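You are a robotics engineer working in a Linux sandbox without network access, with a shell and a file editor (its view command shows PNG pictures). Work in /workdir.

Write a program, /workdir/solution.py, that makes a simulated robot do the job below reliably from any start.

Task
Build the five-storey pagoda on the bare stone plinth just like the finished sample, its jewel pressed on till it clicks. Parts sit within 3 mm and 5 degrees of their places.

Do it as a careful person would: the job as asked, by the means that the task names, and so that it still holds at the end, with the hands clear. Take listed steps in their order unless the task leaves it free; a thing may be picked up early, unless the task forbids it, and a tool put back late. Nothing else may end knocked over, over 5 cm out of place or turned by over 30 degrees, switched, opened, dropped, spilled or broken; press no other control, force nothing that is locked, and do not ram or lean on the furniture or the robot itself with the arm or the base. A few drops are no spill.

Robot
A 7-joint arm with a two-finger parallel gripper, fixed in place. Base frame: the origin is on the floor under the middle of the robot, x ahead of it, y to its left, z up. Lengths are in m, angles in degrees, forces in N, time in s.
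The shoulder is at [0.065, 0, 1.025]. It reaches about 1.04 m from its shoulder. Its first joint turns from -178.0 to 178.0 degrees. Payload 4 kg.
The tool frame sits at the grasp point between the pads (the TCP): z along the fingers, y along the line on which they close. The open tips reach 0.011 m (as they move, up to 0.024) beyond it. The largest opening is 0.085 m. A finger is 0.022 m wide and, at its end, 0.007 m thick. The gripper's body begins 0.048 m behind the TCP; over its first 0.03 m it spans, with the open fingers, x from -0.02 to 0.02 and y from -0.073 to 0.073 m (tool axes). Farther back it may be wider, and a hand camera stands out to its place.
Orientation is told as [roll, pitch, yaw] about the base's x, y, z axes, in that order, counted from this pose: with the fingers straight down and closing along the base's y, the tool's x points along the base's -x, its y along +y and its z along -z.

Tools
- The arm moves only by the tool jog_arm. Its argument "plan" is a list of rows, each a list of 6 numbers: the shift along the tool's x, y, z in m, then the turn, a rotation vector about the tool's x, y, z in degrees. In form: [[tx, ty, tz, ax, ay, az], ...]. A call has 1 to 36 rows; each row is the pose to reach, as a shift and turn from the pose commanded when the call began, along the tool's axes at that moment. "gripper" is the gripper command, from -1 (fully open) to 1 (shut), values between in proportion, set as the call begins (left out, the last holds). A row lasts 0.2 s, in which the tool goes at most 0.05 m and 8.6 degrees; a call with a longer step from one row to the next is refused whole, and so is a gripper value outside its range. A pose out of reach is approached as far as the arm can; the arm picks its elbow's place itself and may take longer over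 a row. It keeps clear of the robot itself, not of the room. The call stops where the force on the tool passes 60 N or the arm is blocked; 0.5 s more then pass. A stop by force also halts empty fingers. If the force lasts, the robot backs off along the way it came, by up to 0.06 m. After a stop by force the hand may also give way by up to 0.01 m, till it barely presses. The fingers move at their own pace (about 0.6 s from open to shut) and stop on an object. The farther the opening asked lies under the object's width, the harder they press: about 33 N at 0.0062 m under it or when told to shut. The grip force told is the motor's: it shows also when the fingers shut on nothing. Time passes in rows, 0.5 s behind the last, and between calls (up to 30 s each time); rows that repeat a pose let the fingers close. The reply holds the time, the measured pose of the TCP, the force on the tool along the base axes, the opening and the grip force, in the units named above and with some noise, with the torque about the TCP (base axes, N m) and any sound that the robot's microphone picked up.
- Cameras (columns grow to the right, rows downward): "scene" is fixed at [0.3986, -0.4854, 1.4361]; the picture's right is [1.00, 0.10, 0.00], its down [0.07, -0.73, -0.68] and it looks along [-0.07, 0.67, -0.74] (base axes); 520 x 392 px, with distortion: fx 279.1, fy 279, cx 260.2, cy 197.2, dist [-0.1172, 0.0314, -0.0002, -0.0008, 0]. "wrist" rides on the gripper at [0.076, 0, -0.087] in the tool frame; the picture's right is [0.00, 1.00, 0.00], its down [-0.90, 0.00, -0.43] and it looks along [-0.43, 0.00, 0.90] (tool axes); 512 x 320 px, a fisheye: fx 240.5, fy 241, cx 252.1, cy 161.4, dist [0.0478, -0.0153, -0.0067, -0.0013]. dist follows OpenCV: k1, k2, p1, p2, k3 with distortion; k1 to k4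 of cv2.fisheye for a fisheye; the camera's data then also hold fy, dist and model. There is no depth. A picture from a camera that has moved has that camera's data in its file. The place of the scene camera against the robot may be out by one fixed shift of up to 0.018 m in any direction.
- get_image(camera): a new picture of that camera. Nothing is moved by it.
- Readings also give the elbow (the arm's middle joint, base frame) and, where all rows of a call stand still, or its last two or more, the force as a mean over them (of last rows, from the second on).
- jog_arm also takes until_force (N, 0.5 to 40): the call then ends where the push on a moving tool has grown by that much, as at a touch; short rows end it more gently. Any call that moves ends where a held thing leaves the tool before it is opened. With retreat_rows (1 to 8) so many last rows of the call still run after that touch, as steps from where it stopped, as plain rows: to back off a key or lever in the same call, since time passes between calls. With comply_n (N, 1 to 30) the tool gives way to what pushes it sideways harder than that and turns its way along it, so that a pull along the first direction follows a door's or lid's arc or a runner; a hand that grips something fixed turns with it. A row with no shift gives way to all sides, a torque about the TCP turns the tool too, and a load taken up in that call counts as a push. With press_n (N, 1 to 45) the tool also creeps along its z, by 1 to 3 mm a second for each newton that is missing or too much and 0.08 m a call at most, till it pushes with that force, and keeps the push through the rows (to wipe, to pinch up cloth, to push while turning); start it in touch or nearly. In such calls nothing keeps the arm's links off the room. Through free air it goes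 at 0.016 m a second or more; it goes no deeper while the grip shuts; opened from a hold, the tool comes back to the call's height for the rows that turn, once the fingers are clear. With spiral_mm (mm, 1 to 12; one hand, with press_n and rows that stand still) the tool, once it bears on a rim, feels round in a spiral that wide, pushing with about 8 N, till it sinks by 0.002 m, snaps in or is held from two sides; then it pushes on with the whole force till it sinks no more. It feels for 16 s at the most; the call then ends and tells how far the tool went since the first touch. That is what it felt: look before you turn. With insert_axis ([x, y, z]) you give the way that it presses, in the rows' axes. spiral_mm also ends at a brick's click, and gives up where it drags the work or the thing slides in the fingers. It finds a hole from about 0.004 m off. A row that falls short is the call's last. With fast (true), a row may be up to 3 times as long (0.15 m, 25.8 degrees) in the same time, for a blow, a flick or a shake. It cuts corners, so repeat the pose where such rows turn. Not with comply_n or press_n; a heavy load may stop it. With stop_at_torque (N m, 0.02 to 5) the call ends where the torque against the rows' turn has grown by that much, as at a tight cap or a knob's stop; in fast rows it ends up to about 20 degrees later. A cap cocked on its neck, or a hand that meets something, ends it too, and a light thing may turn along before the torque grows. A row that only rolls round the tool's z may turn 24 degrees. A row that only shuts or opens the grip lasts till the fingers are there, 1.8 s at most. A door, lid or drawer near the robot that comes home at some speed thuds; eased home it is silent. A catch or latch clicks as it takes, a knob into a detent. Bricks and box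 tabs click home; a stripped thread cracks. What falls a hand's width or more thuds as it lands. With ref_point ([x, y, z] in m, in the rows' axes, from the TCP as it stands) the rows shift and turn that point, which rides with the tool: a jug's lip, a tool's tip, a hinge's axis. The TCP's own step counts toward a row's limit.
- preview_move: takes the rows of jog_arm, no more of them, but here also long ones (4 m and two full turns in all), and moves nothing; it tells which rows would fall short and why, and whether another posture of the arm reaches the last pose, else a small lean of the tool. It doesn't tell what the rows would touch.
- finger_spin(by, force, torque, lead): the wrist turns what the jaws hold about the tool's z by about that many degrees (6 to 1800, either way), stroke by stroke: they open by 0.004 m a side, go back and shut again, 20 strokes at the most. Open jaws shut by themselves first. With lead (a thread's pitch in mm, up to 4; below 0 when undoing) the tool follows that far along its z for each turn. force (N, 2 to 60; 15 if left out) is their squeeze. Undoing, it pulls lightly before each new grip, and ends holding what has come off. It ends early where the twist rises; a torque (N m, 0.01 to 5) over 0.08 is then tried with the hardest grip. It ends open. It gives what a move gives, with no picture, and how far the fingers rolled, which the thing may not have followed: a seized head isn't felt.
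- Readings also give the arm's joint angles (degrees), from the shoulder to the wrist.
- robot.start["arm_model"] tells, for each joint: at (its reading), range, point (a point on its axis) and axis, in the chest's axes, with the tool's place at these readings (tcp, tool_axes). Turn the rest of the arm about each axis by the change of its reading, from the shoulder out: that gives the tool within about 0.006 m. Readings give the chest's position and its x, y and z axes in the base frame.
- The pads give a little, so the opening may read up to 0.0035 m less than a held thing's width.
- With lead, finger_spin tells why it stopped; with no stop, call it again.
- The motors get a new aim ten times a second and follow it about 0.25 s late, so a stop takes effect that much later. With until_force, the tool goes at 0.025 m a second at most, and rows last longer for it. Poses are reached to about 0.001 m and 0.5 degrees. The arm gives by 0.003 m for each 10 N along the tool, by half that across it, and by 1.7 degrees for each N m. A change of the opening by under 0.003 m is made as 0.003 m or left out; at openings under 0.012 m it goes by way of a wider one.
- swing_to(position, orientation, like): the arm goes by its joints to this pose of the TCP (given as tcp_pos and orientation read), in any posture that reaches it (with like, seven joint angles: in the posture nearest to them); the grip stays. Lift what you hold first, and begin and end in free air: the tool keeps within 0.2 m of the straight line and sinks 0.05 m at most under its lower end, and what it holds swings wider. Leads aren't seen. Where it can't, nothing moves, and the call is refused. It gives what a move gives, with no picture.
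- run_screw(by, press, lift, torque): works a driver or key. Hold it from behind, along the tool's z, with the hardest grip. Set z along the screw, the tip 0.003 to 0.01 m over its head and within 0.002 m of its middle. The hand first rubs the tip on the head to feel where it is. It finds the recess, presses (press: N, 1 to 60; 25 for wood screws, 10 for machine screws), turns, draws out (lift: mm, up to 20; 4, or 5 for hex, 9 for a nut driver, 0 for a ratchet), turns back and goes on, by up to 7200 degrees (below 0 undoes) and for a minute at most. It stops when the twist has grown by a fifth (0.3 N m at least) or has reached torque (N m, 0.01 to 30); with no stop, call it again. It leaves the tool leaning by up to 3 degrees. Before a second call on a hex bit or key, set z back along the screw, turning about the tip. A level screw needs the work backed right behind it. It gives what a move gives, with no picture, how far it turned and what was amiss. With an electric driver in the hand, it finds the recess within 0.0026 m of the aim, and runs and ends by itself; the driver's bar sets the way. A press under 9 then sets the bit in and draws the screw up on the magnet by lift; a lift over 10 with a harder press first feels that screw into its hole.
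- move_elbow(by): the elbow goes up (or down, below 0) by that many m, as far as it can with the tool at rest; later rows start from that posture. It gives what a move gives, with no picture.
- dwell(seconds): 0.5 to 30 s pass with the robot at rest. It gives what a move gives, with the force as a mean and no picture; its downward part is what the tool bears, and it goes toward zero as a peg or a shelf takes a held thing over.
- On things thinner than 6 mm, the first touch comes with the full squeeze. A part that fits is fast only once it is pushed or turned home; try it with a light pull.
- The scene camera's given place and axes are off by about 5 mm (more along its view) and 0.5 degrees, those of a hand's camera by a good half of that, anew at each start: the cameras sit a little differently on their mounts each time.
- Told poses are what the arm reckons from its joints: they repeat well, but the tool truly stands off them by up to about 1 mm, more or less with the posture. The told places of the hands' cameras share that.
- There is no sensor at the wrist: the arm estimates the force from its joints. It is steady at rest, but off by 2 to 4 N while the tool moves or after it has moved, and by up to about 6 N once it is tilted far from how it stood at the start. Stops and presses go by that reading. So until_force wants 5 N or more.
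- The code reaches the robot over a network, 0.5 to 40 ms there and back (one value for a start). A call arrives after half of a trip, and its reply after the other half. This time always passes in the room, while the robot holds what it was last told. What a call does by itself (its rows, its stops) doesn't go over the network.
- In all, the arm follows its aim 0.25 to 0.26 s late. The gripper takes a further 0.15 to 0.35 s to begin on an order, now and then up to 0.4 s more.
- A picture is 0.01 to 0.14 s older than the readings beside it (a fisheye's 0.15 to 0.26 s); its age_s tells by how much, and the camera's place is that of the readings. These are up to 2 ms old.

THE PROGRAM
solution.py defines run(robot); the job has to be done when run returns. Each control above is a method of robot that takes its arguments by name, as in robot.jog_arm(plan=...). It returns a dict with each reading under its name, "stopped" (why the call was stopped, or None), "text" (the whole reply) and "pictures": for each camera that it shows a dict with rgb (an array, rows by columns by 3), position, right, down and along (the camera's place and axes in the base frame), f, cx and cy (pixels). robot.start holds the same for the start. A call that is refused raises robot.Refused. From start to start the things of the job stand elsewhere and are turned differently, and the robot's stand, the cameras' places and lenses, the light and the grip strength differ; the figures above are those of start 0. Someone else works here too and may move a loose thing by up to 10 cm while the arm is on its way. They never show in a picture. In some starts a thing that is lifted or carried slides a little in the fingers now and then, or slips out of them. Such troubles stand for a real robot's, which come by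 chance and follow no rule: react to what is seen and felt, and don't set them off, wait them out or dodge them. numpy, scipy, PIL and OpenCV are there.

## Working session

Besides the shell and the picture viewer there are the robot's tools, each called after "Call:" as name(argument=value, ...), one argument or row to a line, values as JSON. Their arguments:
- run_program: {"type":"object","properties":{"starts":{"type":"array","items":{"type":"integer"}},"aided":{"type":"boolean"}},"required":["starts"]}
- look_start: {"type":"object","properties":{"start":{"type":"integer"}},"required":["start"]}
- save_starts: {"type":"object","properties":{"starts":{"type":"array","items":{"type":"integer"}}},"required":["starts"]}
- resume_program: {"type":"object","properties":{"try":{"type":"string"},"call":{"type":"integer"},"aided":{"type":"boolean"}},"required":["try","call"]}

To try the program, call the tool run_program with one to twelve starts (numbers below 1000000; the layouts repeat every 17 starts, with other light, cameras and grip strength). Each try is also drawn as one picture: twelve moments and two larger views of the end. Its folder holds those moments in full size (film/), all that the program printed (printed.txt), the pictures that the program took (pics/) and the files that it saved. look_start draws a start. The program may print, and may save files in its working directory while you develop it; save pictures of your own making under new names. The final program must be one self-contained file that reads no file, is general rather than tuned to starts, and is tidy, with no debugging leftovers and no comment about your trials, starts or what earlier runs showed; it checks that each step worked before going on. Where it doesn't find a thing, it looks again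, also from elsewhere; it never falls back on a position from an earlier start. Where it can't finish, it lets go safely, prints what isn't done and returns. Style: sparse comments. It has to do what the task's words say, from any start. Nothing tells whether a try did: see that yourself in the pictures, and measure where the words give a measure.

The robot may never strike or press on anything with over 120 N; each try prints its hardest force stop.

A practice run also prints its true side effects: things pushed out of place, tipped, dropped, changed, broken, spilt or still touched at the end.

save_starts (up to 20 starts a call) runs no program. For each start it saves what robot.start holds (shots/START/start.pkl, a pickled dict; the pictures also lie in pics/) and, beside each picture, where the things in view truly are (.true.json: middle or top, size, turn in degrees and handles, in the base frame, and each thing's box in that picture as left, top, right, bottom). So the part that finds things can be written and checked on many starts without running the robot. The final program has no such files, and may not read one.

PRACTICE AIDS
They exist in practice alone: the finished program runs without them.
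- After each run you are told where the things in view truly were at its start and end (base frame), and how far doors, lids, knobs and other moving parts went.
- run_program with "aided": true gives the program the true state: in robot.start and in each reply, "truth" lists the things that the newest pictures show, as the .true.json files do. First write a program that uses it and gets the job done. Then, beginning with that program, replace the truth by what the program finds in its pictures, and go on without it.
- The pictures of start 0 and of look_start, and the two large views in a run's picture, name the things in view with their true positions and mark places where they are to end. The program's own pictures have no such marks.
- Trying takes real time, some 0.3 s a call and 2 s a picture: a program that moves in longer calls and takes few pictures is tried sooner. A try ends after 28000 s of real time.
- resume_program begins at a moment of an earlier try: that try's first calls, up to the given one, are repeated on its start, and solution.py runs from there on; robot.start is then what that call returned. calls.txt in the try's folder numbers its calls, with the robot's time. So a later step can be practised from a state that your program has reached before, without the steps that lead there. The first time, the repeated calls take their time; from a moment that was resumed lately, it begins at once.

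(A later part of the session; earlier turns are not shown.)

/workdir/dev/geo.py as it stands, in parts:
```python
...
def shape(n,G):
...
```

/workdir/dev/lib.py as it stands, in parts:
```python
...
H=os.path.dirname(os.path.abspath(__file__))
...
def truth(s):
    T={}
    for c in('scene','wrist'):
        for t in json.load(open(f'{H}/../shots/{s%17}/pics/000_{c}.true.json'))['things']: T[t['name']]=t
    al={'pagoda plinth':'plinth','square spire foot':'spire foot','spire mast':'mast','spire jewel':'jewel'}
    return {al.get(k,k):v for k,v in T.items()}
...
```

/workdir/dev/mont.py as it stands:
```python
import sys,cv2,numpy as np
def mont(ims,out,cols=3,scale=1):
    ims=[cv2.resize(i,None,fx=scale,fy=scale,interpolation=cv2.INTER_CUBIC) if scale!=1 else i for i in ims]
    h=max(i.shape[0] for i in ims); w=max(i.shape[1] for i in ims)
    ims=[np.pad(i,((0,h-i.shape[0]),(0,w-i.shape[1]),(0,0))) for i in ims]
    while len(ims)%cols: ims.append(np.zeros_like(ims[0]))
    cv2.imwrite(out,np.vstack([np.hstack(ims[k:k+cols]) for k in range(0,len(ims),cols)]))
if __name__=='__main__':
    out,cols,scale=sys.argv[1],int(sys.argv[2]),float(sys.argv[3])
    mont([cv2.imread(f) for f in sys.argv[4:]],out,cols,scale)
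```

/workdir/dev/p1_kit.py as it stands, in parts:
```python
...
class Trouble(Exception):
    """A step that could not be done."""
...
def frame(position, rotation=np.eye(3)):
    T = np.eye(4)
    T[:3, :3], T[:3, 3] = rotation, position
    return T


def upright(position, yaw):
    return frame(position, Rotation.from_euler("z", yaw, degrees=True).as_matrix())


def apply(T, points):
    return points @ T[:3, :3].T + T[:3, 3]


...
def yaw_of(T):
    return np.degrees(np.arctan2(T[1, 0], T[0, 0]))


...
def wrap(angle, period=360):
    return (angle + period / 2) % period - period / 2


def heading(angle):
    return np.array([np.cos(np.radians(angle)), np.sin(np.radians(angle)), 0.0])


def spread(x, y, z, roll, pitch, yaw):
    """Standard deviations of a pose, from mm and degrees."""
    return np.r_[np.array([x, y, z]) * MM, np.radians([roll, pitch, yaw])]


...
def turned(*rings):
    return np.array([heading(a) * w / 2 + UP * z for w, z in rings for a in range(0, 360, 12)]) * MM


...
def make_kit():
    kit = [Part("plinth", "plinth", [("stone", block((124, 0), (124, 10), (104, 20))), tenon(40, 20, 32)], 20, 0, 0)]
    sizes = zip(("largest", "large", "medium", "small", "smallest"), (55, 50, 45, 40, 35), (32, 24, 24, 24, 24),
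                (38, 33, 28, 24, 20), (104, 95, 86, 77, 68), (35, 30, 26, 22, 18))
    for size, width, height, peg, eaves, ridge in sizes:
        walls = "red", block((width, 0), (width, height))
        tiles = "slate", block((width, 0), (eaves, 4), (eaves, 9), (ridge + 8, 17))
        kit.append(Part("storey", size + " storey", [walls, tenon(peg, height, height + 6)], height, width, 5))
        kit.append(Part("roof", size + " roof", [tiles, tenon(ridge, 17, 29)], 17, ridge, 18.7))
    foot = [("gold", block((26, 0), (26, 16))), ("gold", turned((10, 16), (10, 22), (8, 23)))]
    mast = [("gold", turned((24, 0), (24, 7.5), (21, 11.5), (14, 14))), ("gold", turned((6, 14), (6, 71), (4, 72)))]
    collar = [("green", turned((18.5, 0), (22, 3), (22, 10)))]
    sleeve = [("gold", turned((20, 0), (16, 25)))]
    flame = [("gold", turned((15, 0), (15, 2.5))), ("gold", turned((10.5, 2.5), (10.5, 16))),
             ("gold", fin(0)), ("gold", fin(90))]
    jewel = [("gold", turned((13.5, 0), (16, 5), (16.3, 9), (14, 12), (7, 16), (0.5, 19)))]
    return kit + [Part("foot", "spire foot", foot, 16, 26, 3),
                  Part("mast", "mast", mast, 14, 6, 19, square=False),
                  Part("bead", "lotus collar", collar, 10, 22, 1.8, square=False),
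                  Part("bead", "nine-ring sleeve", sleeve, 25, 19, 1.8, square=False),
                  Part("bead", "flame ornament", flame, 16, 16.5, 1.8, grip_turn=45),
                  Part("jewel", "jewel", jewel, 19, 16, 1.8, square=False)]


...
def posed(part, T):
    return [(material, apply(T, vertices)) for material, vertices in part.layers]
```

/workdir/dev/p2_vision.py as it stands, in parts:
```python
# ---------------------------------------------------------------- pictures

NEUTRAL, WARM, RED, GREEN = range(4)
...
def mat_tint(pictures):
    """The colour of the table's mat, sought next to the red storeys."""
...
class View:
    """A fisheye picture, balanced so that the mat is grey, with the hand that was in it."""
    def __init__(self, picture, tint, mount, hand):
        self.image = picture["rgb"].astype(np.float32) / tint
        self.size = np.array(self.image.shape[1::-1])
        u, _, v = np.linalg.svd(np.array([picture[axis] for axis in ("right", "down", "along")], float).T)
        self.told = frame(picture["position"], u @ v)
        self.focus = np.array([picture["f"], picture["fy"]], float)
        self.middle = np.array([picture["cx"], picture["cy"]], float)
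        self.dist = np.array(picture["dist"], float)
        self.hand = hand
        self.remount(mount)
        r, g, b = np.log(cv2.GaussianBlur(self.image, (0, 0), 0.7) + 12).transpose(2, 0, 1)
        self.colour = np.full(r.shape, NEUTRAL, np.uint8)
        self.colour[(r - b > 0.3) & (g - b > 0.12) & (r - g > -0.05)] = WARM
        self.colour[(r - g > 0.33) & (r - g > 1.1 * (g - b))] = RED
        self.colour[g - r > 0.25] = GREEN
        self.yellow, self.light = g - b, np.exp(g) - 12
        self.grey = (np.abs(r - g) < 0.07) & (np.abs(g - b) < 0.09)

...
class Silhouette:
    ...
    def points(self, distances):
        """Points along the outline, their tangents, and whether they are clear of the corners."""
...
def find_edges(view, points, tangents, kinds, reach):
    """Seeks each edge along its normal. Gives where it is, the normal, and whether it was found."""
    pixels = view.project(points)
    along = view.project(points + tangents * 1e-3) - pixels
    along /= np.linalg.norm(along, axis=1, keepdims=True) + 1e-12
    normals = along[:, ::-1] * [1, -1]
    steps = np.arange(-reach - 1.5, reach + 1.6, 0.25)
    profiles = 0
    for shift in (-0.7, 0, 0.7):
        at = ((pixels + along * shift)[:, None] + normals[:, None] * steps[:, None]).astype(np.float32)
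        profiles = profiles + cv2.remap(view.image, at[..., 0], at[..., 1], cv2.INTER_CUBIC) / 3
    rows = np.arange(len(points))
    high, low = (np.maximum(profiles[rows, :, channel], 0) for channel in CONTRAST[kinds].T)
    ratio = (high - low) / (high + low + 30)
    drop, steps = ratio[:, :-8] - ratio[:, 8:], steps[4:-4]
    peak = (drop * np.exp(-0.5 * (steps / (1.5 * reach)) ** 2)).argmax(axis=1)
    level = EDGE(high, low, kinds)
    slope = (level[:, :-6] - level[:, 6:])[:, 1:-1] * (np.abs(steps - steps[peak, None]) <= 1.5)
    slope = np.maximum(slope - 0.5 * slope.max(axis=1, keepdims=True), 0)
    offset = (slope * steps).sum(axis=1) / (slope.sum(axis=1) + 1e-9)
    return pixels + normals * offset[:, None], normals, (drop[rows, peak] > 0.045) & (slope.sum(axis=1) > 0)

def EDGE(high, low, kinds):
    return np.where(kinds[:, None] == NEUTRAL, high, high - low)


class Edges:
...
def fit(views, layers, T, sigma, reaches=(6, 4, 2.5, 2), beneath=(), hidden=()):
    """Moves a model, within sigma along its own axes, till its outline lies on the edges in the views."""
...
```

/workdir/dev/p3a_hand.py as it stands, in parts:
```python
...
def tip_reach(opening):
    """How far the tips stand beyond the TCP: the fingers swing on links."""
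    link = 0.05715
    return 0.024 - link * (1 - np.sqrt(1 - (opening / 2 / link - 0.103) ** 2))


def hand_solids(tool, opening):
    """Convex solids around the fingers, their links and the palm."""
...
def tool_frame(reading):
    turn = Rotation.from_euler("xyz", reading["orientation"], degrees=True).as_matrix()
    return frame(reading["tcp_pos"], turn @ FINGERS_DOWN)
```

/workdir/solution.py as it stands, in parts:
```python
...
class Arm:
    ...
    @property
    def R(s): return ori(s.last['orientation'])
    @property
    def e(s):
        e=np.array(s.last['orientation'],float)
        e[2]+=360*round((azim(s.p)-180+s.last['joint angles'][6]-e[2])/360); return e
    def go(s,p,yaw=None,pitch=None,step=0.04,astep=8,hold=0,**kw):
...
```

```bash
cd /workdir && python - <<'E'
s=open('dev/p2_vision.py').read()
s=s.replace("""    level = EDGE(high, low, kinds)
""","""    level = high - low * np.where(kinds == NEUTRAL, 0, 1.25)[:, None]
""")
s=s.replace("""
def EDGE(high, low, kinds):
    return np.where(kinds[:, None] == NEUTRAL, high, high - low)
""","")
open('dev/p2_vision.py','w').write(s)
E
cat > dev/p3b_arm.py <<'E'
def hand_spheres(opening):
    """Rows of x, y, z, radius in the tool frame: fingers, links, palm, wrist and camera."""
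    half, tip = opening / 2 / MM, tip_reach(opening) / MM
    spheres = [(0, 0, -z, 48) for z in (110, 145, 185, 225, 265, 310)] + [(72, 0, -105, 34)]
    for side in (1, -1):
        spheres += [(x, side * (half + 4), tip - z, 4.5) for x in (-7, 7) for z in (5, 15, 28)]
        spheres += [(0, side * (half + 16), tip - 50, 20), (0, side * (half / 2 + 28), -62, 24)]
    return np.array(spheres) * MM


# ---------------------------------------------------------------- the arm

SHOULDER = np.array([0.063, 0.0, 1.025])
UPPER_ARM, FOREARM, WRIST = 0.4208, 0.3143, 0.3095


def unit(vectors):
    return vectors / np.linalg.norm(vectors, axis=-1, keepdims=True)


def azimuth(points):
    return np.degrees(np.arctan2(points[..., 1], points[..., 0] - SHOULDER[0]))


def hand_at(position, facing, tilt):
    """A tool pose. The camera stands out toward `facing`, and the fingers tilt that way."""
    return tools_of(np.r_[position, 0, tilt, facing][None])[0]


def tools_of(stances):
    tools = np.tile(np.eye(4), (len(stances), 1, 1))
    turns = Rotation.from_euler("xyz", stances[:, 3:] - [0, 0, 180], degrees=True)
    tools[:, :3, :3], tools[:, :3, 3] = turns.as_matrix() @ FINGERS_DOWN, stances[:, :3]
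    return tools


def stance_of(tool):
    """Position, roll, tilt and facing; the facing is wound so that the last joint stays in its range."""
    roll, tilt, yaw = Rotation.from_matrix(tool[:3, :3] @ FINGERS_DOWN).as_euler("xyz", degrees=True)
    outward = azimuth(tool[:3, 3])
    return np.r_[tool[:3, 3], roll, tilt, outward + wrap(yaw + 180 - outward)]


def shifted(T, shift):
    return frame(shift) @ T


def steps_between(start, end, step, turn):
    return max(np.linalg.norm(end[:3] - start[:3]) / step, np.linalg.norm(end[3:] - start[3:]) / turn)


def between(stances, step, turn):
    """Evenly spaced stances along straight legs, without the first."""
    legs = [np.linspace(a, b, int(steps_between(a, b, step, turn)) + 2)[1:] for a, b in zip(stances, stances[1:])]
    return np.concatenate(legs)


def posture(tools):
    """Wrists and elbows with the elbow up, and the ease of each pose: 1 is easy, below 0 out of reach."""
    wrist = tools[:, :3, 3] - WRIST * tools[:, :3, 2]
    span, out = np.linalg.norm(wrist - SHOULDER, axis=1), unit(wrist - SHOULDER)
    along = np.minimum((UPPER_ARM ** 2 - FOREARM ** 2 + span ** 2) / (2 * span), UPPER_ARM)[:, None]
    elbow = SHOULDER + out * along + unit(UP - out * out[:, 2:]) * np.sqrt(UPPER_ARM ** 2 - along ** 2)
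    x, y, z = np.einsum("ni,nij->jn", unit(wrist - elbow), tools[:, :3, :3])
    bend, twist = np.degrees(np.arccos(np.clip(z, -1, 1))), np.degrees(np.arctan2(y, x + 0.15))
    facing = np.degrees(np.arctan2(tools[:, 1, 0], tools[:, 0, 0]))
    sideways = np.maximum(np.abs(twist), np.abs(wrap(facing - azimuth(wrist))))
    margins = (0.724 - span) / 0.04, (span - 0.28) / 0.05, (110 - bend) / 12, (150 - sideways) / 50, 0.4 + bend / 35
    return wrist, elbow, np.minimum(np.min(margins, axis=0), 1)


class Arm:
    def __init__(self, robot):
        self.robot, self.reading = robot, robot.start

    @property
    def tool(self):
        return tool_frame(self.reading)

    @property
    def opening(self):
        return float(np.clip(self.reading["opening"], 0, FULL_OPENING))

    def jog(self, tools, **options):
        """Runs one row for each pose and tells why the call stopped early, if it did."""
        steps = np.linalg.inv(self.tool) @ np.array(tools)
        turns = Rotation.from_matrix(steps[:, :3, :3]).as_rotvec(degrees=True)
        self.reading = self.robot.jog_arm(plan=np.c_[steps[:, :3, 3], turns].tolist(), **options)
        return self.reading["stopped"]

    def rest(self, rows=2):
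        return self.jog([self.tool] * rows)

    def grip(self, opening):
        self.jog([self.tool] * 4, gripper=1 - 2 * min(opening, FULL_OPENING) / FULL_OPENING)

    def follow(self, stances, step=0.03, turn=6.5):
        path = between([stance_of(self.tool), *stances], step, turn)
        before = path[-2] if len(path) > 1 else stance_of(self.tool)
        slowing = [path[-1] + (before - path[-1]) * share for share in (0.4, 0.1, 0, 0)]
        path = np.concatenate([path[:-1], slowing])
        for part in np.array_split(path, len(path) // 26 + 1):
            if self.jog(tools_of(part)):
                return self.reading["stopped"]
        return None

    def align(self, tool, tolerance=0.3 * MM):
        """Takes out what is left of the way to a pose."""
        for _ in range(4):
            if steps_between(stance_of(self.tool), stance_of(tool), tolerance, tolerance / MM) < 1:
                break
            self.follow([stance_of(tool)], 0.02)

    def feel(self, tool, force, step):
        """Goes straight to a pose, or till it meets this force. Tells whether it was stopped."""
        path = between([stance_of(self.tool), stance_of(tool)], step, 3)
        for part in np.array_split(path, len(path) // 36 + 1):
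            if self.jog(tools_of(part), until_force=force):
                return True
        return False


E
cat > dev/p4_space.py <<'E'
# ---------------------------------------------------------------- free space

def load_spheres(part, hold):
    """Spheres in the tool frame around the underside of a part that is held at `hold`."""
    half = np.abs(part.layers[0][1][:, :2]).max()
    radius = max(half / 4, 6 * MM)
    marks = np.linspace(-1, 1, 5 if half > 0.02 else 2) * (half - radius / 2)
    centres = np.array([(x, y, radius) for x in marks for y in marks])
    return np.c_[apply(hold, centres), np.full(len(centres), radius)]


class Space:
    """What the arm has to keep clear of: parts, tall things on the table, and the scene camera."""

    def __init__(self, table, ground, overhead, placed):
        self.table, self.ground, self.overhead = table, ground, overhead
        boxes = [(9, 9, 1, 0, 0, 0, 0)]
        for part, T in placed:
            footing = upright(T[:3, 3] * [1, 1, 0], yaw_of(T))
            for _, vertices in posed(part, np.linalg.inv(footing) @ T):
                low, high = vertices.min(axis=0), vertices.max(axis=0)
                boxes.append((*apply(footing, (low + high) / 2)[:2], *footing[:2, 0], *(high - low)[:2] / 2, high[2]))
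        self.boxes = np.array(boxes, np.float32).T

    def gaps(self, tools, spheres):
        """The least distance from anything, for each tool pose."""
        wrist, elbow, _ = posture(tools)
        forearm = wrist[:, None] + (elbow - wrist)[:, None] * np.linspace(0.2, 1, 5)[:, None]
        centres = np.concatenate([spheres[:, :3] @ tools[:, :3, :3].transpose(0, 2, 1) + tools[:, None, :3, 3],
                                  forearm], axis=1).astype(np.float32)
        x, y, cos, sin, half_x, half_y, top = self.boxes
        dx, dy = centres[..., :1] - x, centres[..., 1:2] - y
        beyond = np.abs(dx * cos + dy * sin) - half_x, np.abs(dy * cos - dx * sin) - half_y, centres[..., 2:] - top
        gap = np.sqrt(sum(np.maximum(b, 0) ** 2 for b in beyond).min(axis=-1))
        gap = np.minimum(gap, self.ground.distance(centres, self.table))
        gap = np.minimum(gap, np.linalg.norm(centres - self.overhead, axis=-1) - 0.06)
        gap = np.minimum(gap, centres[..., 2] - self.table + 0.012)
        return (gap - np.r_[spheres[:, 3], [0.06] * 5]).min(axis=1)

    def cost(self, tools, spheres, margin=0.015):
        """For each pose: 0 if it is easy and clear, over 100 if it is out of reach or touches something."""
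        tools = np.array(tools)
        gap, ease = self.gaps(tools, spheres), posture(tools)[2]
        return (4 * np.maximum(1 - gap / margin, 0) ** 2 + 100 * (gap < 0)
                + 2 * (1 - ease) ** 2 + 300 * (ease < 0))

    def route(self, start, goal, spheres, over_mat=False):
        """The corners of a short, clear way between two stances."""
        def inward(stance, pull, height):
            return np.r_[stance[:2] - heading(azimuth(stance))[:2] * pull, max(stance[2], height), stance[3:]]

        ways = [[start, goal]]
        for height in self.table + np.array([0.07, 0.11, 0.15, 0.2, 0.26, 0.32, 0.38, 0.42]):
            for pulls in ((0, 0), (0, 0.07), (0.07, 0), (0.07, 0.07), (0, 0.14), (0.14, 0), (0.14, 0.14), (0.22, 0.22)):
                first, last = inward(start, pulls[0], height), inward(goal, pulls[1], height)
                ways.append([start, first, last, goal])
                if abs(first[2] - last[2]) > 0.03:
                    corner = np.r_[first[:2], last[2], first[3:]] if first[2] > last[2] else np.r_[last[:2], first[2], last[3:]]
                    ways.append([start, first, corner, last, goal])
        lengths = [sum(steps_between(a, b, 0.1, 60) for a, b in zip(way, way[1:])) for way in ways]
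        ends = self.cost(tools_of(np.array([start, goal])), spheres, 0.03)
        best, least = None, 50
        for k in np.argsort(lengths):
            if lengths[k] > least:
                break
            path = between(ways[k], 0.012, 6)
            near = [np.exp(-(np.linalg.norm(path[:, :3] - end[:3], axis=1) / 0.04) ** 4) for end in (start, goal)]
            costs = np.maximum(self.cost(tools_of(path), spheres, 0.03) - ends @ near, 0)
            total = lengths[k] + costs.max() + 0.2 * costs.sum()
            if over_mat:
                total += 0.2 * (~self.ground.on_mat(path)).sum()
            if total < least:
                best, least = ways[k], total
        if best is None:
            raise Trouble("no clear way for the arm")
        return best[1:]


E
cat > dev/ex4.py <<'E'
import pickle
np.set_printoptions(precision=2,suppress=True,linewidth=170)
class FakeGround:
    def distance(s,c,t): return (0.72-(c[...,:2]@heading(42.4)[:2])) if False else np.ones(c.shape[:-1])
    def on_mat(s,p): return np.ones(len(p),bool)
LOG=[]
def grip_pose(part,T,facing,tilt):
    tool=hand_at([0,0,0],facing,tilt)
    behind=max(4,11-12*np.sin(np.radians(tilt)))*MM
    corner=T[:3,3]+UP*part.floor-heading(facing)*behind
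    return shifted(tool,corner+tool[:3,0]*11*MM-tool[:3,2]*tip_reach(part.grip))
def facings(part,T):
    return yaw_of(T)+part.grip_turn+np.arange(0,360,90 if part.square else 20)
def sh(T): return '%s rpy %s'%(T[:3,3]*1000,Rotation.from_matrix(T[:3,:3]).as_euler('xyz',degrees=True))
class Job:
    def __init__(s,robot):
        s.robot=robot; s.arm=Arm(robot); s.table=0.7295; s.mount=np.array([-1.32,0.50,-0.36,-0.29,-1.75,-1.57])*1e-3
        s.hold=None; s.held=None; s.over=np.array(robot.start['pictures']['scene']['position'])
    def space(s,without=()):
        return Space(s.table,FakeGround(),s.over,[(p,T) for p,T in s.poses.items() if p not in without])
    def spheres(s):
        b=hand_spheres(s.arm.opening)
        return b if s.held is None else np.r_[b,load_spheres(s.held,s.hold)]
    def go(s,tool):
        w=s.space().route(stance_of(s.arm.tool),stance_of(tool),s.spheres())
        r=s.arm.follow(w)
        if r: print('STOP',r)
        print('   at',(s.arm.tool[:3,3]-tool[:3,3])*1000,s.arm.reading['joint angles'],len(w))
    def look(s,tag):
        r=s.robot.get_image(camera='wrist'); LOG.append((tag,r,{k:v for k,v in s.arm.reading.items() if k!='pictures'}))
        return View(r['pictures']['wrist'],s.tint,s.mount,hand_solids(s.arm.tool,s.arm.opening))
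    def rep(s,tag):
        r=s.arm.reading; print('  ',tag,np.array(r['tcp_pos'])*1000,r['orientation'],'F',r['contact_force'],r.get('mean force'),'open',r['opening'],r['gripper_force'],r['stopped'],[l for l in r['text'].split('\n') if 'sound' in l or 'click' in l or 'hear' in l])
    def build(s):
        robot,arm=s.robot,s.arm
        al={'pagoda plinth':'plinth','square spire foot':'spire foot','spire mast':'mast','spire jewel':'jewel'}
        T={al.get(t['name'],t['name']):t for t in robot.start['truth']}
        T.setdefault('jewel',dict(centre=[0.341,0.442],yaw=0)); T.setdefault('flame ornament',dict(centre=[0.305,0.415],yaw=0))
        s.poses={p:upright([*T[p.name]['centre'][:2],s.table],T[p.name]['yaw']) for p in KIT}
        s.tint=np.ones(3,np.float32)
        arm.follow([stance_of(hand_at(SHOULDER*[1,1,0]+heading(42)*.45+UP*1.05,42,25))])
        s.look('over'); s.tint=mat_tint([LOG[-1][1]['pictures']['wrist']['rgb']])
        print(robot.preview_move(plan=[[0,0,0.1,0,0,0],[0.5,0,0.1,0,0,0]]))
        for k,part in enumerate(KIT[1:],1):
            below=KIT[k-1]; print('==',part.name)
            seat=s.poses[below]@frame(UP*below.rise)
            seat=upright(seat[:3,3],yaw_of(s.poses[PLINTH]))
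            top=max(apply(s.poses[p],v)[:,2].max() for p in KIT[:k] for _,v in p.layers)
            depth=top-seat[2,3]
            op=min(part.grip+0.02,0.085); sp=hand_spheres(op); best=None
            pick_space=s.space([part]); place_space=s.space([part]+KIT[:k])
            for tilt in range(0,60,8):
                F=facings(part,s.poses[part]); G=[grip_pose(part,s.poses[part],f,tilt) for f in F]
                c1=pick_space.cost(G,sp)+pick_space.cost([shifted(g,UP*0.07) for g in G],sp)
                F2=facings(part,seat); G2=[grip_pose(part,seat,f,tilt) for f in F2]
                c2=place_space.cost(G2,sp)+place_space.cost([shifted(g,UP*(depth+0.02)) for g in G2],sp)+np.abs(wrap(F2-azimuth(seat[:3,3])))/100
                c=c1.min()+c2.min()+tilt/20
                if best is None or c<best[0]: best=(c,tilt,F[c1.argmin()],F2[c2.argmin()])
            print('  plan',np.array(best)); _,tilt,f1,f2=best
            arm.grip(0.085)
            s.go(shifted(grip_pose(part,s.poses[part],f1,tilt),UP*0.07))
            v=s.look(part.name+':hover')
            F=fit([v],part.layers,s.poses[part],spread(5,5,.01,.01,.01,5 if part.square else .01)); print('  fit',sh(F.pose),F.quality,F.sought)
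            if part.square: f1+=wrap(yaw_of(F.pose)-yaw_of(s.poses[part]))
            P=s.poses.pop(part); P=F.pose; g=grip_pose(part,P,f1,tilt)
            arm.grip(op); arm.align(shifted(g,UP*0.05))
            arm.feel(g,8,0.005); s.rep('down'); arm.align(g); s.rep('aligned'); print('   want',g[:3,3]*1000)
            v=s.look(part.name+':around')
            F=fit([v],part.layers,P,spread(2,2,.01,.01,.01,2 if part.square else .01),(3,2,2)); print('  fit',sh(F.pose),F.quality,F.sought)
            arm.grip(0); s.rep('shut'); arm.rest(); s.rep('rest')
            v=s.look(part.name+':shut')
            F=fit([v],part.layers,P,spread(2,2,.01,.01,.01,2 if part.square else .01),(3,2,2)); print('  fit',sh(F.pose),F.quality,F.sought)
            s.held=part; s.hold=np.linalg.inv(arm.tool)@F.pose; print('  hold',sh(s.hold))
            arm.follow([stance_of(shifted(arm.tool,UP*0.04))],0.015); s.rep('lifted')
            v=s.look(part.name+':lifted')
            turn=wrap(f1-yaw_of(P)); 
            def tool_for(seat):
                S=upright(seat[:3,3],f2+wrap(yaw_of(seat)-yaw0)-turn); return S@np.linalg.inv(s.hold)
            yaw0=yaw_of(seat)
            half=np.abs(part.layers[0][1][:,:2]).max()
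            model=KIT[11:k] if k>12 else [below]
            base=s.poses[model[0]]
            layers=[l for p in model for l in posed(p,np.linalg.inv(base)@s.poses[p])]
            if k>13:
                layers=[('gold',turned((6,(seat[2,3]-base[2,3])/MM+ (0),),(6,71+16),(4,72+16)))] if False else layers
            beneath=[l for p in KIT[max(0,KIT.index(model[0])-3):KIT.index(model[0])] for l in posed(p,s.poses[p])]
            V=[];H=[]
            for side in (1,-1):
                t=shifted(tool_for(seat),UP*(depth+0.02)-heading(f2)*(half+0.012 if k<12 else 0.01)+heading(f2+90)*side*0.04)
                s.go(t); V.append(s.look(part.name+':top')); H.append([v for _,v in posed(part,arm.tool@s.hold)])
                F=fit(V[-1:],layers,base,spread(3,3,.01,.01,.01,3),beneath=beneath,hidden=H[-1:]); print('  top1',sh(F.pose),F.quality,F.sought)
            F=fit(V,layers,base,spread(3,3,1,.01,.01,3),beneath=beneath,hidden=H); print('  top',sh(F.pose),F.quality,F.sought); print('  was',sh(base))
            D=F.pose@np.linalg.inv(base)
            for p in model: s.poses[p]=D@s.poses[p]
            seat=s.poses[below]@frame(UP*below.rise); seat=upright(seat[:3,3],yaw_of(s.poses[PLINTH]))
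            t=tool_for(seat)
            s.go(shifted(t,UP*(depth+0.015))); arm.align(shifted(t,UP*(depth+0.005))); s.rep('entry'); print('   want',t[:3,3]*1000,'depth',depth)
            s.look(part.name+':entry')
            arm.feel(shifted(t,-UP*0.004),6,0.002); s.rep('in'); arm.rest(3); s.rep('rest')
            if part.kind=='jewel':
                for f in (12,20,30,40):
                    arm.feel(shifted(arm.tool,-UP*0.008),8,0.001); s.rep('press'); print(arm.reading['text'])
                    if 'click' in arm.reading['text']: break
            s.look(part.name+':in')
            s.poses[part]=arm.tool@s.hold; s.poses[part]=upright(s.poses[part][:3,3],yaw_of(s.poses[part])); print('  seat',sh(seat),'\n  part',sh(s.poses[part]))
            arm.grip(part.grip+0.02); s.held=None; s.rep('open')
            arm.follow([stance_of(shifted(arm.tool,UP*(max(depth,part.height)+0.02)))],0.015)
            v=s.look(part.name+':after')
            beneath=[l for p in KIT[max(0,k-3):k] for l in posed(p,s.poses[p])]
            s.poses[part][2,3]=seat[2,3]
            F=fit([v],part.layers,s.poses[part],spread(3,3,.01,.01,.01,3 if part.square else .01),beneath=beneath); print('  after',sh(F.pose),F.quality,F.sought)
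def run(robot):
    try: Job(robot).build()
    finally: pickle.dump(LOG,open('log.pkl','wb'))
E
cat dev/p[0-9]*.py dev/ex4.py > solution.py; python -c "
import sys; sys.path.insert(0,'dev')
from lib import *
print(truth(0).keys()); print(truth(0)['flame ornament'])"
```

```text
dict_keys(['plinth', 'largest storey', 'largest roof', 'large storey', 'large roof', 'medium storey', 'medium roof', 'small storey', 'small roof', 'smallest storey', 'smallest roof', 'spire foot', 'mast', 'lotus collar', 'nine-ring sleeve', 'flame ornament'])
{'name': 'flame ornament', 'centre': [0.314, 0.398, 0.738], 'size': [0.021, 0.021, 0.016], 'yaw': 43.0, 'tilt': 0, 'foot_top_z': [0.73, 0.746], 'box': [219, 230, 229, 241]}
```

Call:
run_program(
  starts=[0],
  aided=true,
)

```text
start 0: the program ran to its end; ended at 735 s after 545 calls; force stops 0; side effects: pagoda storey2 on the floor; pagoda storey4 on the floor; picture: runs/009_start0/film.png
truly, at the start (base frame, m): pagoda plinth middle [0.459, 0.412, 0.746], turned -58.0 degrees; largest storey middle [0.474, 0.602, 0.749], turned -63.0 degrees; largest roof middle [0.371, 0.534, 0.744], turned -44.0 degrees; large storey middle [0.594, 0.181, 0.745], turned 46.0 degrees; large roof middle [0.573, 0.311, 0.744], turned -30.0 degrees; medium storey middle [0.834, 0.079, 0.745], turned 104.0 degrees; medium roof middle [0.153, 0.74, 0.744], turned -70.0 degrees; small storey middle [0.264, 0.457, 0.745], turned 116.0 degrees; small roof middle [0.281, 0.649, 0.744], turned -176.0 degrees; smallest storey middle [0.229, 0.57, 0.745], turned -155.0 degrees; smallest roof middle [0.739, 0.192, 0.744], turned -87.0 degrees; square spire foot middle [0.795, 0.017, 0.741], turned 135.0 degrees; spire mast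 middle [0.696, 0.033, 0.766], turned 162.0 degrees; lotus collar middle [0.635, 0.077, 0.735], turned 115.0 degrees; nine-ring sleeve middle [0.379, 0.325, 0.742], turned -24.0 degrees; flame ornament middle [0.314, 0.398, 0.738], turned 43.0 degrees
truly, at the end (base frame, m): pagoda plinth middle [0.459, 0.412, 0.746], turned -58.0 degrees; largest storey middle [0.458, 0.412, 0.769], turned -57.0 degrees; largest roof middle [0.458, 0.412, 0.796], turned -57.0 degrees; large storey middle [0.458, 0.412, 0.814], turned 33.0 degrees; large roof middle [0.564, 0.307, 0.744], turned -27.0 degrees; medium storey middle [0.275, 0.131, 0.015], turned 126.0 degrees; medium roof middle [0.335, 0.342, 0.766], turned 56.0 degrees; small storey middle [0.325, 0.327, 0.75], turned -124.0 degrees; small roof middle [0.227, 0.01, 0.06], turned 178.0 degrees; smallest roof middle [0.679, 0.218, 0.744], turned -89.0 degrees; spire mast middle [0.361, 0.48, 0.738], turned 88.0 degrees; lotus collar middle [0.541, 0.572, 0.735], turned -128.0 degrees; spire jewel middle [0.35, 0.426, 0.739], turned -54.0 degrees; sample pagoda middle [0.554, 0.701, 0.897], turned -46.0 degrees; counting frame leaflet middle [0.759, 0.433, 0.863], turned 135.0 degrees; bamboo rod middle [0.709, 0.694, 0.816], turned -135.0 degrees
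 [0.9, 7.9, -137.3] F [-1.6, -0.3, 0.5] [-1.54, -0.34, 0.49] open 0.0 26.2 None []
   press [ 483.6  445.3 1052.7] [0.9, 7.9, -137.3] F [-0.6, 0.6, -0.3] None open 0.0 25.3 None []
t: 724.5
tcp_pos: [0.4836, 0.4453, 1.0527]
orientation: [0.9, 7.9, -137.3]
contact_force: [-0.6, 0.6, -0.3]
wrist_torque: [-0.09, -0.21, -0.02]
opening: 0.0
gripper_force: 25.3
joint angles: [51.5, 37.8, 10.2, 52.2, -5.2, 82.6, -0.8]
elbow: [0.2249, 0.199, 1.357]
joints allow a turn about the tool's z of: [190.0, -190.0]
chest position: [-0.0001, -0.0001, 1.0248]
chest axes: [[1.0, 0.0, 0.0], [0.0, 1.0, 0.0], [0.0, 0.0, 1.0]]
   press [ 483.4  445.  1044.4] [0.9, 7.9, -137.3] F [-1.3, 0.3, 1.4] None open 0.0 25.5 None []
t: 726.8
tcp_pos: [0.4834, 0.445, 1.0444]
orientation: [0.9, 7.9, -137.3]
contact_force: [-1.3, 0.3, 1.4]
wrist_torque: [-0.04, -0.35, -0.09]
opening: 0.0
gripper_force: 25.5
joint angles: [51.5, 37.7, 10.1, 53.7, -5.2, 81.2, -0.8]
elbow: [0.2249, 0.199, 1.357]
joints allow a turn about the tool's z of: [190.0, -190.0]
chest position: [-0.0001, -0.0001, 1.0248]
chest axes: [[1.0, 0.0, 0.0], [0.0, 1.0, 0.0], [0.0, 0.0, 1.0]]
   press [ 483.3  444.9 1036.2] [0.9, 7.9, -137.3] F [1.7, 1.0, 0.0] None open 0.0 25.9 None []
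t: 729.1
tcp_pos: [0.4833, 0.4449, 1.0362]
orientation: [0.9, 7.9, -137.3]
contact_force: [1.7, 1.0, 0.0]
wrist_torque: [-0.06, 0.08, 0.03]
opening: 0.0
gripper_force: 25.9
joint angles: [51.6, 37.8, 10.1, 55.0, -5.1, 79.8, -0.8]
elbow: [0.2249, 0.199, 1.357]
joints allow a turn about the tool's z of: [190.0, -190.0]
chest position: [-0.0001, -0.0001, 1.0248]
chest axes: [[1.0, 0.0, 0.0], [0.0, 1.0, 0.0], [0.0, 0.0, 1.0]]
   press [ 482.8  445.  1028.5] [0.9, 7.9, -137.3] F [-0.7, 0.0, 0.4] None open 0.0 25.6 None []
t: 731.4
tcp_pos: [0.4828, 0.445, 1.0285]
orientation: [0.9, 7.9, -137.3]
contact_force: [-0.7, 0.0, 0.4]
wrist_torque: [-0.02, -0.25, 0.07]
opening: 0.0
gripper_force: 25.6
joint angles: [51.7, 37.8, 10.0, 56.4, -5.1, 78.4, -0.8]
elbow: [0.2249, 0.2001, 1.3557]
joints allow a turn about the tool's z of: [190.0, -190.0]
chest position: [-0.0001, -0.0001, 1.0248]
chest axes: [[1.0, 0.0, 0.0], [0.0, 1.0, 0.0], [0.0, 0.0, 1.0]]
  seat [ 482.72  449.02 1033.92] rpy [  0.     0.   -57.61] 
  part [482.22 448.59 998.49] rpy [  0.     0.   102.37]
   open [ 482.8  445.  1028.5] [0.9, 7.9, -137.3] F [-0.8, -0.1, 0.5] [-0.75, -0.03, 0.42] open 0.036 0.1 None []
  after [ 478.28  448.95 1033.92] rpy [ -0.     0.   102.37] 0.31889281955915966 43
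```

```bash
cd /workdir && head -130 runs/009_start0/printed.txt | cut -c1-230
```

```text
{'stopped': None, 'text': 'would fall short: row 2 (row 2: joint 4 at its end (1 is at the shoulder); short by 0.185 m and 0.0 degrees; no clear posture reaches the last pose from here)', 'would fall short': 'row 2 (row 2: joint 4
== largest storey
  plan [ 0.88  8.   27.   32.  ]
   at [ 0.96 -0.36  0.01] [63.1, 66.3, 22.0, 36.6, -16.8, 71.9, -23.8] 1
  fit [473.5  602.39 729.5 ] rpy [  0.     0.   -62.95] 0.756617175278715 325
   down [472.7 601.9 755.3] [-0.1, 8.1, -152.7] F [-0.3, 1.5, -0.5] None open 0.0751 0.0 None []
   aligned [472.8 602.5 756.3] [-0.2, 7.9, -152.9] F [0.6, -0.6, -1.1] None open 0.0751 0.1 None []
   want [472.44 601.85 755.59]
  fit [474.   602.33 729.5 ] rpy [  0.     0.   -62.99] 0.6285005791927699 512
   shut [472.8 602.4 756.2] [-0.2, 7.9, -152.9] F [0.1, -0.2, -0.9] [0.34, -0.22, -1.1] open 0.0553 32.8 None []
   rest [472.8 602.4 756.2] [-0.2, 7.9, -152.9] F [0.1, -0.2, -1.1] [0.19, -0.11, -1.21] open 0.0553 32.3 None []
  fit [473.04 603.46 729.5 ] rpy [  0.     0.   -62.77] 0.5651975836163293 398
  hold [-2.98 -0.74 26.55] rpy [172.1    0.18  89.87]
   lifted [472.6 602.5 796.1] [-0.2, 7.9, -152.9] F [1.0, 0.1, -4.5] None open 0.0553 32.6 None []
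   at [ 1.04 -0.71 -0.3 ] [64.2, 43.2, 19.6, 93.0, -17.4, 39.3, -5.7] 3
  top1 [458.02 412.26 729.5 ] rpy [  0.    -0.   -57.54] 0.899935615774927 140
   at [-0.15  1.03 -0.  ] [54.5, 40.8, 17.3, 97.6, -17.1, 36.3, 3.1] 1
  top1 [457.96 412.23 729.5 ] rpy [  0.    -0.   -57.73] 0.9367705287640705 142
  top [458.   412.25 729.54] rpy [  0.     0.   -57.61] 0.9198812437888886 282
  was [459.  412.  729.5] rpy [  0.   0. -58.]
   at [ 0.04  0.13 -0.24] [57.2, 45.6, 17.6, 88.1, -16.8, 40.6, -1.0] 1
   entry [457.1 411.1 792.9] [0.0, 7.6, -147.7] F [-0.6, -0.7, -1.5] None open 0.0553 32.5 None []
   want [457.86 411.17 776.24] depth 0.01200000000000001
   in [458.1 411.3 776.1] [-0.1, 7.8, -147.7] F [0.7, 0.3, 0.6] None open 0.0553 32.8 stopped in row 11: the force on the tool changed by as much as was asked; the commanded pose now lies on the row's line, as far along as the too
   rest [458.2 411.3 776.1] [-0.1, 7.8, -147.7] F [0.8, 0.3, 0.5] [0.78, 0.3, 0.68] open 0.0553 32.8 None []
  seat [458.   412.25 749.54] rpy [  0.     0.   -57.61] 
  part [458.33 412.32 749.4 ] rpy [  0.     0.   -57.58]
   open [458.2 411.3 776.1] [-0.1, 7.8, -147.7] F [1.2, 0.3, 0.5] [1.04, 0.31, 0.56] open 0.0748 0.1 None []
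  after [458.32 412.19 749.54] rpy [  0.     0.   -57.45] 0.7773564139436027 347
== largest roof
  plan [ 0.14  0.   46.   32.39]
   at [0.5  0.7  0.69] [66.4, 52.3, 15.2, 63.3, -13.5, 65.6, -5.8] 1
  fit [370.41 534.19 729.5 ] rpy [ -0.    -0.   -44.18] 0.7744585717632901 111
   down [371.  533.8 770.9] [0.1, -0.1, -134.0] F [-0.1, -0.2, -0.1] None open 0.0553 0.0 None []
   aligned [370.3 534.1 770.9] [0.0, 0.0, -134.0] F [-0.3, 1.4, -1.7] None open 0.0553 0.1 None []
   want [370.41 534.19 771.01]
  fit [370.85 534.39 729.5 ] rpy [ -0.    -0.   -43.97] 0.7237087119806983 161
   shut [370.4 534.1 771. ] [0.0, 0.0, -134.0] F [-0.3, 1.6, -1.2] [-0.28, 1.52, -1.37] open 0.0348 33.2 None []
   rest [370.4 534.1 771. ] [0.0, 0.0, -134.0] F [-0.3, 1.7, -1.2] [-0.34, 1.59, -1.22] open 0.0348 32.9 None []
  fit [370.33 534.97 729.5 ] rpy [ -0.    -0.   -44.29] 0.8453563866036361 93
  hold [ 0.58 -0.65 41.5 ] rpy [180.     0.    90.29]
   lifted [370.  534.1 810.7] [0.0, 0.1, -134.0] F [0.9, -0.5, -3.1] None open 0.0348 33.1 None []
   at [-0.53  0.25  0.86] [63.9, 40.9, 20.2, 87.1, -15.9, 55.1, -6.4] 3
  top1 [458.47 412.4  749.54] rpy [ -0.     0.   -57.33] 0.7689934494807348 218
   at [0.22 0.1  0.06] [55.3, 38.6, 19.6, 91.7, -15.2, 52.4, 2.2] 1
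  top1 [458.18 412.03 749.54] rpy [ -0.   -0.  -57.5] 0.7861021948865122 223
  top [458.35 412.23 749.09] rpy [ -0.     0.   -57.37] 0.761385489727349 440
  was [458.33 412.32 749.54] rpy [  0.     0.   -57.58]
   at [-0.22 -0.37 -0.59] [55.8, 46.7, 18.8, 76.0, -15.7, 59.6, -2.1] 1
   entry [458.3 411.4 833.8] [0.0, 0.2, -147.4] F [0.2, -0.6, -2.4] None open 0.0348 32.4 None []
   want [458.22 411.37 822.59] depth 0.006000000000000005
   in [458.3 411.7 823. ] [0.0, 0.2, -147.4] F [0.1, 0.8, 1.2] None open 0.0348 32.4 stopped in row 8: the force on the tool changed by as much as was asked; the commanded pose now lies on the row's line, as far along as the tool 
   rest [458.3 411.7 823. ] [0.0, 0.2, -147.4] F [0.1, 0.7, 0.9] [0.08, 0.76, 1.02] open 0.0348 32.6 None []
  seat [458.35 412.23 781.09] rpy [  0.     0.   -57.61] 
  part [458.56 412.64 781.5 ] rpy [  0.     0.   -57.69]
   open [458.3 411.7 823. ] [0.0, 0.2, -147.4] F [0.1, 0.8, 0.8] [0.04, 0.77, 0.79] open 0.0547 0.1 None []
  after [458.82 411.68 781.09] rpy [ -0.     0.   -57.57] 0.798552896309254 91
== large storey
  plan [ 0.14  0.   46.   32.39]
   at [-0.1  -0.6   0.09] [26.0, 46.7, 13.7, 78.8, -12.0, 55.9, 35.9] 1
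  fit [594.19 182.14 729.5 ] rpy [ 0.   -0.   46.26] 0.8082222155284553 284
   down [594.4 182.4 755. ] [0.0, 0.0, -133.8] F [1.8, 0.5, -0.5] None open 0.07 0.1 None []
   aligned [594.7 181.6 756. ] [0.1, 0.0, -133.8] F [-0.1, -0.1, -1.7] None open 0.07 0.2 None []
   want [594.19 182.14 755.21]
  fit [594.05 181.47 729.5 ] rpy [ 0.   -0.   46.09] 0.8174186046208095 420
   shut [594.5 181.4 756. ] [-0.2, 0.3, -133.7] F [0.3, 1.0, -1.9] [0.25, 0.37, -1.88] open 0.05 32.7 None []
   rest [594.5 181.4 756. ] [-0.2, 0.3, -133.7] F [0.2, 0.9, -1.9] [0.29, 0.92, -1.91] open 0.05 32.8 None []
  fit [593.76 181.38 729.5 ] rpy [ 0.   -0.   46.35] 0.7801497659581411 335
  hold [-0.66 -0.43 26.5 ] rpy [179.8   -0.3   -0.05]
   lifted [594.1 182.1 795.8] [-0.2, 0.3, -133.7] F [-0.4, -0.3, -2.2] None open 0.05 33.2 None []
   at [-0.51 -0.13 -0.9 ] [60.4, 42.7, 16.8, 81.2, -13.4, 57.7, -8.1] 3
  top1 [458.7  411.7  781.09] rpy [ -0.    -0.   -57.13] 0.7973389547754881 125
   at [ 0.34 -0.18  0.1 ] [53.0, 40.5, 17.7, 85.7, -13.9, 55.6, 1.1] 1
  top1 [458.5  411.96 781.09] rpy [ -0.     0.   -57.23] 0.9293495209887754 99
  top [458.67 412.01 781.64] rpy [  0.    -0.   -56.97] 0.8580524983654195 243
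  was [458.56 412.64 781.09] rpy [  0.     0.   -57.69]
   at [-0.9  -0.05 -0.34] [54.7, 46.2, 17.2, 74.9, -14.5, 61.1, -3.4] 1
   entry [460.  411.8 842. ] [-0.1, 0.5, -147.5] F [-0.6, 0.5, -1.8] None open 0.05 33.1 None []
   want [459.4  411.85 825.14] depth 0.01200000000000001
   in [459.6 412.8 824.9] [-0.2, 0.3, -148.0] F [-1.0, -0.2, 0.6] None open 0.05 32.6 stopped in row 11: the force on the tool changed by as much as was asked; the commanded pose now lies on the row's line, as far along as the too
   rest [459.7 412.8 824.9] [-0.2, 0.3, -148.0] F [-1.2, -0.3, 0.2] [-1.04, -0.26, 0.36] open 0.05 32.5 None []
  seat [458.67 412.01 798.64] rpy [  0.     0.   -57.61] 
  part [458.98 412.97 798.4 ] rpy [ 0.    0.   32.05]
   open [459.6 412.8 824.9] [-0.2, 0.3, -148.0] F [-1.0, -0.2, 0.1] [-1.01, -0.3, 0.16] open 0.07 0.0 None []
  after [459.31 413.28 798.64] rpy [-0.  -0.  32.1] 0.8327045333449978 276
== large roof
  plan [  0.14   0.   -30.    32.39]
   at [ 0.5   0.7  -0.97] [45.6, 52.4, 30.9, 68.0, -26.5, 66.7, -43.8] 1
  fit [573.22 311.13 729.5 ] rpy [ -0.     0.   -29.47] 0.848148214995821 95
   down [573.4 311.4 771.5] [0.0, 0.0, 150.9] F [-0.9, 0.6, 0.2] None open 0.05 0.0 None []
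   aligned [573.2 311.2 771.4] [0.0, 0.0, 150.4] F [0.0, 0.5, -2.1] None open 0.05 0.1 None []
   want [573.22 311.13 771.47]
  fit [572.8  311.01 729.5 ] rpy [  0.     0.   -29.44] 0.7342228833960749 137
   shut [573.  311.1 771.4] [0.0, 0.0, 150.7] F [-0.5, 0.0, -0.8] [-0.26, 0.21, -0.9] open 0.0299 33.1 None []
   rest [573.1 311.1 771.4] [0.0, 0.0, 150.7] F [-0.3, 0.0, -0.8] [-0.34, 0.03, -0.76] open 0.0299 32.7 None []
  fit [573.27 311.13 729.5 ] rpy [  0.     0.   -28.95] 0.7418802913800778 75
  hold [ 0.14 -0.11 41.9 ] rpy [-180.     -0.     -0.35]
   lifted [572.9 311.7 811.5] [0.0, 0.0, 150.7] F [-1.8, 0.1, -3.6] None open 0.0299 33.0 None []
STOP stopped in row 3: the held thing left the tool; the commanded pose is now the measured one
   at [ 152.95 -122.7   -15.14] [48.4, 45.2, 32.6, 76.6, -24.9, 65.3, -42.5] 3
  top1 [458.98 412.97 798.64] rpy [ 0.    0.   32.05] 0.0 0
   at [-0.1   0.25  0.36] [53.2, 35.6, 16.5, 87.7, -11.2, 58.5, -1.7] 3
  top1 [459.1  412.71 798.64] rpy [-0.    0.   32.34] 0.8118278737588515 189
  top [458.83 412.87 797.83] rpy [-0.   -0.   32.13] 0.9109197480134514 156
  was [458.98 412.97 798.64] rpy [ 0.    0.   32.05]
   at [ 0.02 -0.4   0.07] [54.7, 44.1, 17.2, 72.3, -13.1, 65.6, -4.7] 1
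   entry [458.8 412.5 874.6] [0.0, -0.1, -148.0] F [-0.5, -0.7, 1.4] None open 0.0 23.9 None []
   want [458.78 412.7  863.73] depth 0.006000000000000005
   in [459.  413.2 859.3] [0.2, 0.3, -148.0] F [-0.5, 1.2, 1.0] None open 0.0 23.2 None []
   rest [459.  413.3 859.5] [0.2, 0.4, -148.0] F [-0.5, 1.2, 1.0] [-0.52, 1.15, 0.99] open 0.0 23.8 None []
  seat [458.83 412.87 821.83] rpy [  0.     0.   -57.61] 
  part [459.38 413.5  817.6 ] rpy [ 0.    0.   32.35]
   open [459.  413.3 859.5] [0.2, 0.4, -148.0] F [-0.5, 1.2, 1.0] [-0.51, 1.17, 0.97] open 0.0503 0.0 None []
  after [465.79 411.34 821.83] rpy [ 0.    0.   32.75] 0.48486478952560147 78
== medium storey
  plan [  1.11  16.   374.    32.39]
   at [ 0.16  1.04 -1.23] [9.2, 66.2, 16.5, 37.4, -20.2, 62.4, 16.8] 1
  fit [834.1  79.4 729.5] rpy [ -0.     0.   103.47] 0.8388973274612302 240
   down [830.3  79.1 758. ] [0.2, 15.9, -166.4] F [-0.6, 0.6, -0.8] None open 0.0653 0.0 None []
   aligned [831.5  78.2 759.1] [-0.1, 16.0, -166.8] F [-0.8, -0.5, -1.1] None open 0.0653 0.0 None []
   want [831.13  78.69 758.23]
  fit [834.36  79.39 729.5 ] rpy [ -0.    0.  103.4] 0.7252055152154185 374
   shut [831.5  78.6 758.6] [-0.1, 16.0, -166.4] F [0.1, 0.2, -2.0] [0.04, 0.18, -1.88] open 0.0452 32.7 None []
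   rest [831.5  78.5 758.6] [-0.1, 16.0, -166.4] F [0.2, 0.3, -2.0] [0.15, 0.25, -2.0] open 0.0452 32.7 None []
  fit [833.6   79.59 729.5 ] rpy [ -0.    -0.   103.81] 0.7498427116732844 288
  hold [-5.81 -0.52 28.61] rpy [-164.     -0.04  -90.2 ]
   lifted [831.   78.6 798.4] [-0.1, 16.0, -166.4] F [-0.6, 0.4, -5.2] None open 0.0452 32.9 None []
   at [ 0.22 -0.29 -0.73] [67.9, 31.9, 20.8, 96.2, -8.7, 38.5, -12.9] 3
  top1 [458.   413.82 821.83] rpy [-0.   -0.   32.35] 0.035478551044916554 54
   at [-0.03 -0.14  0.47] [56.8, 28.9, 18.0, 100.7, -10.2, 36.1, -2.7] 1
```

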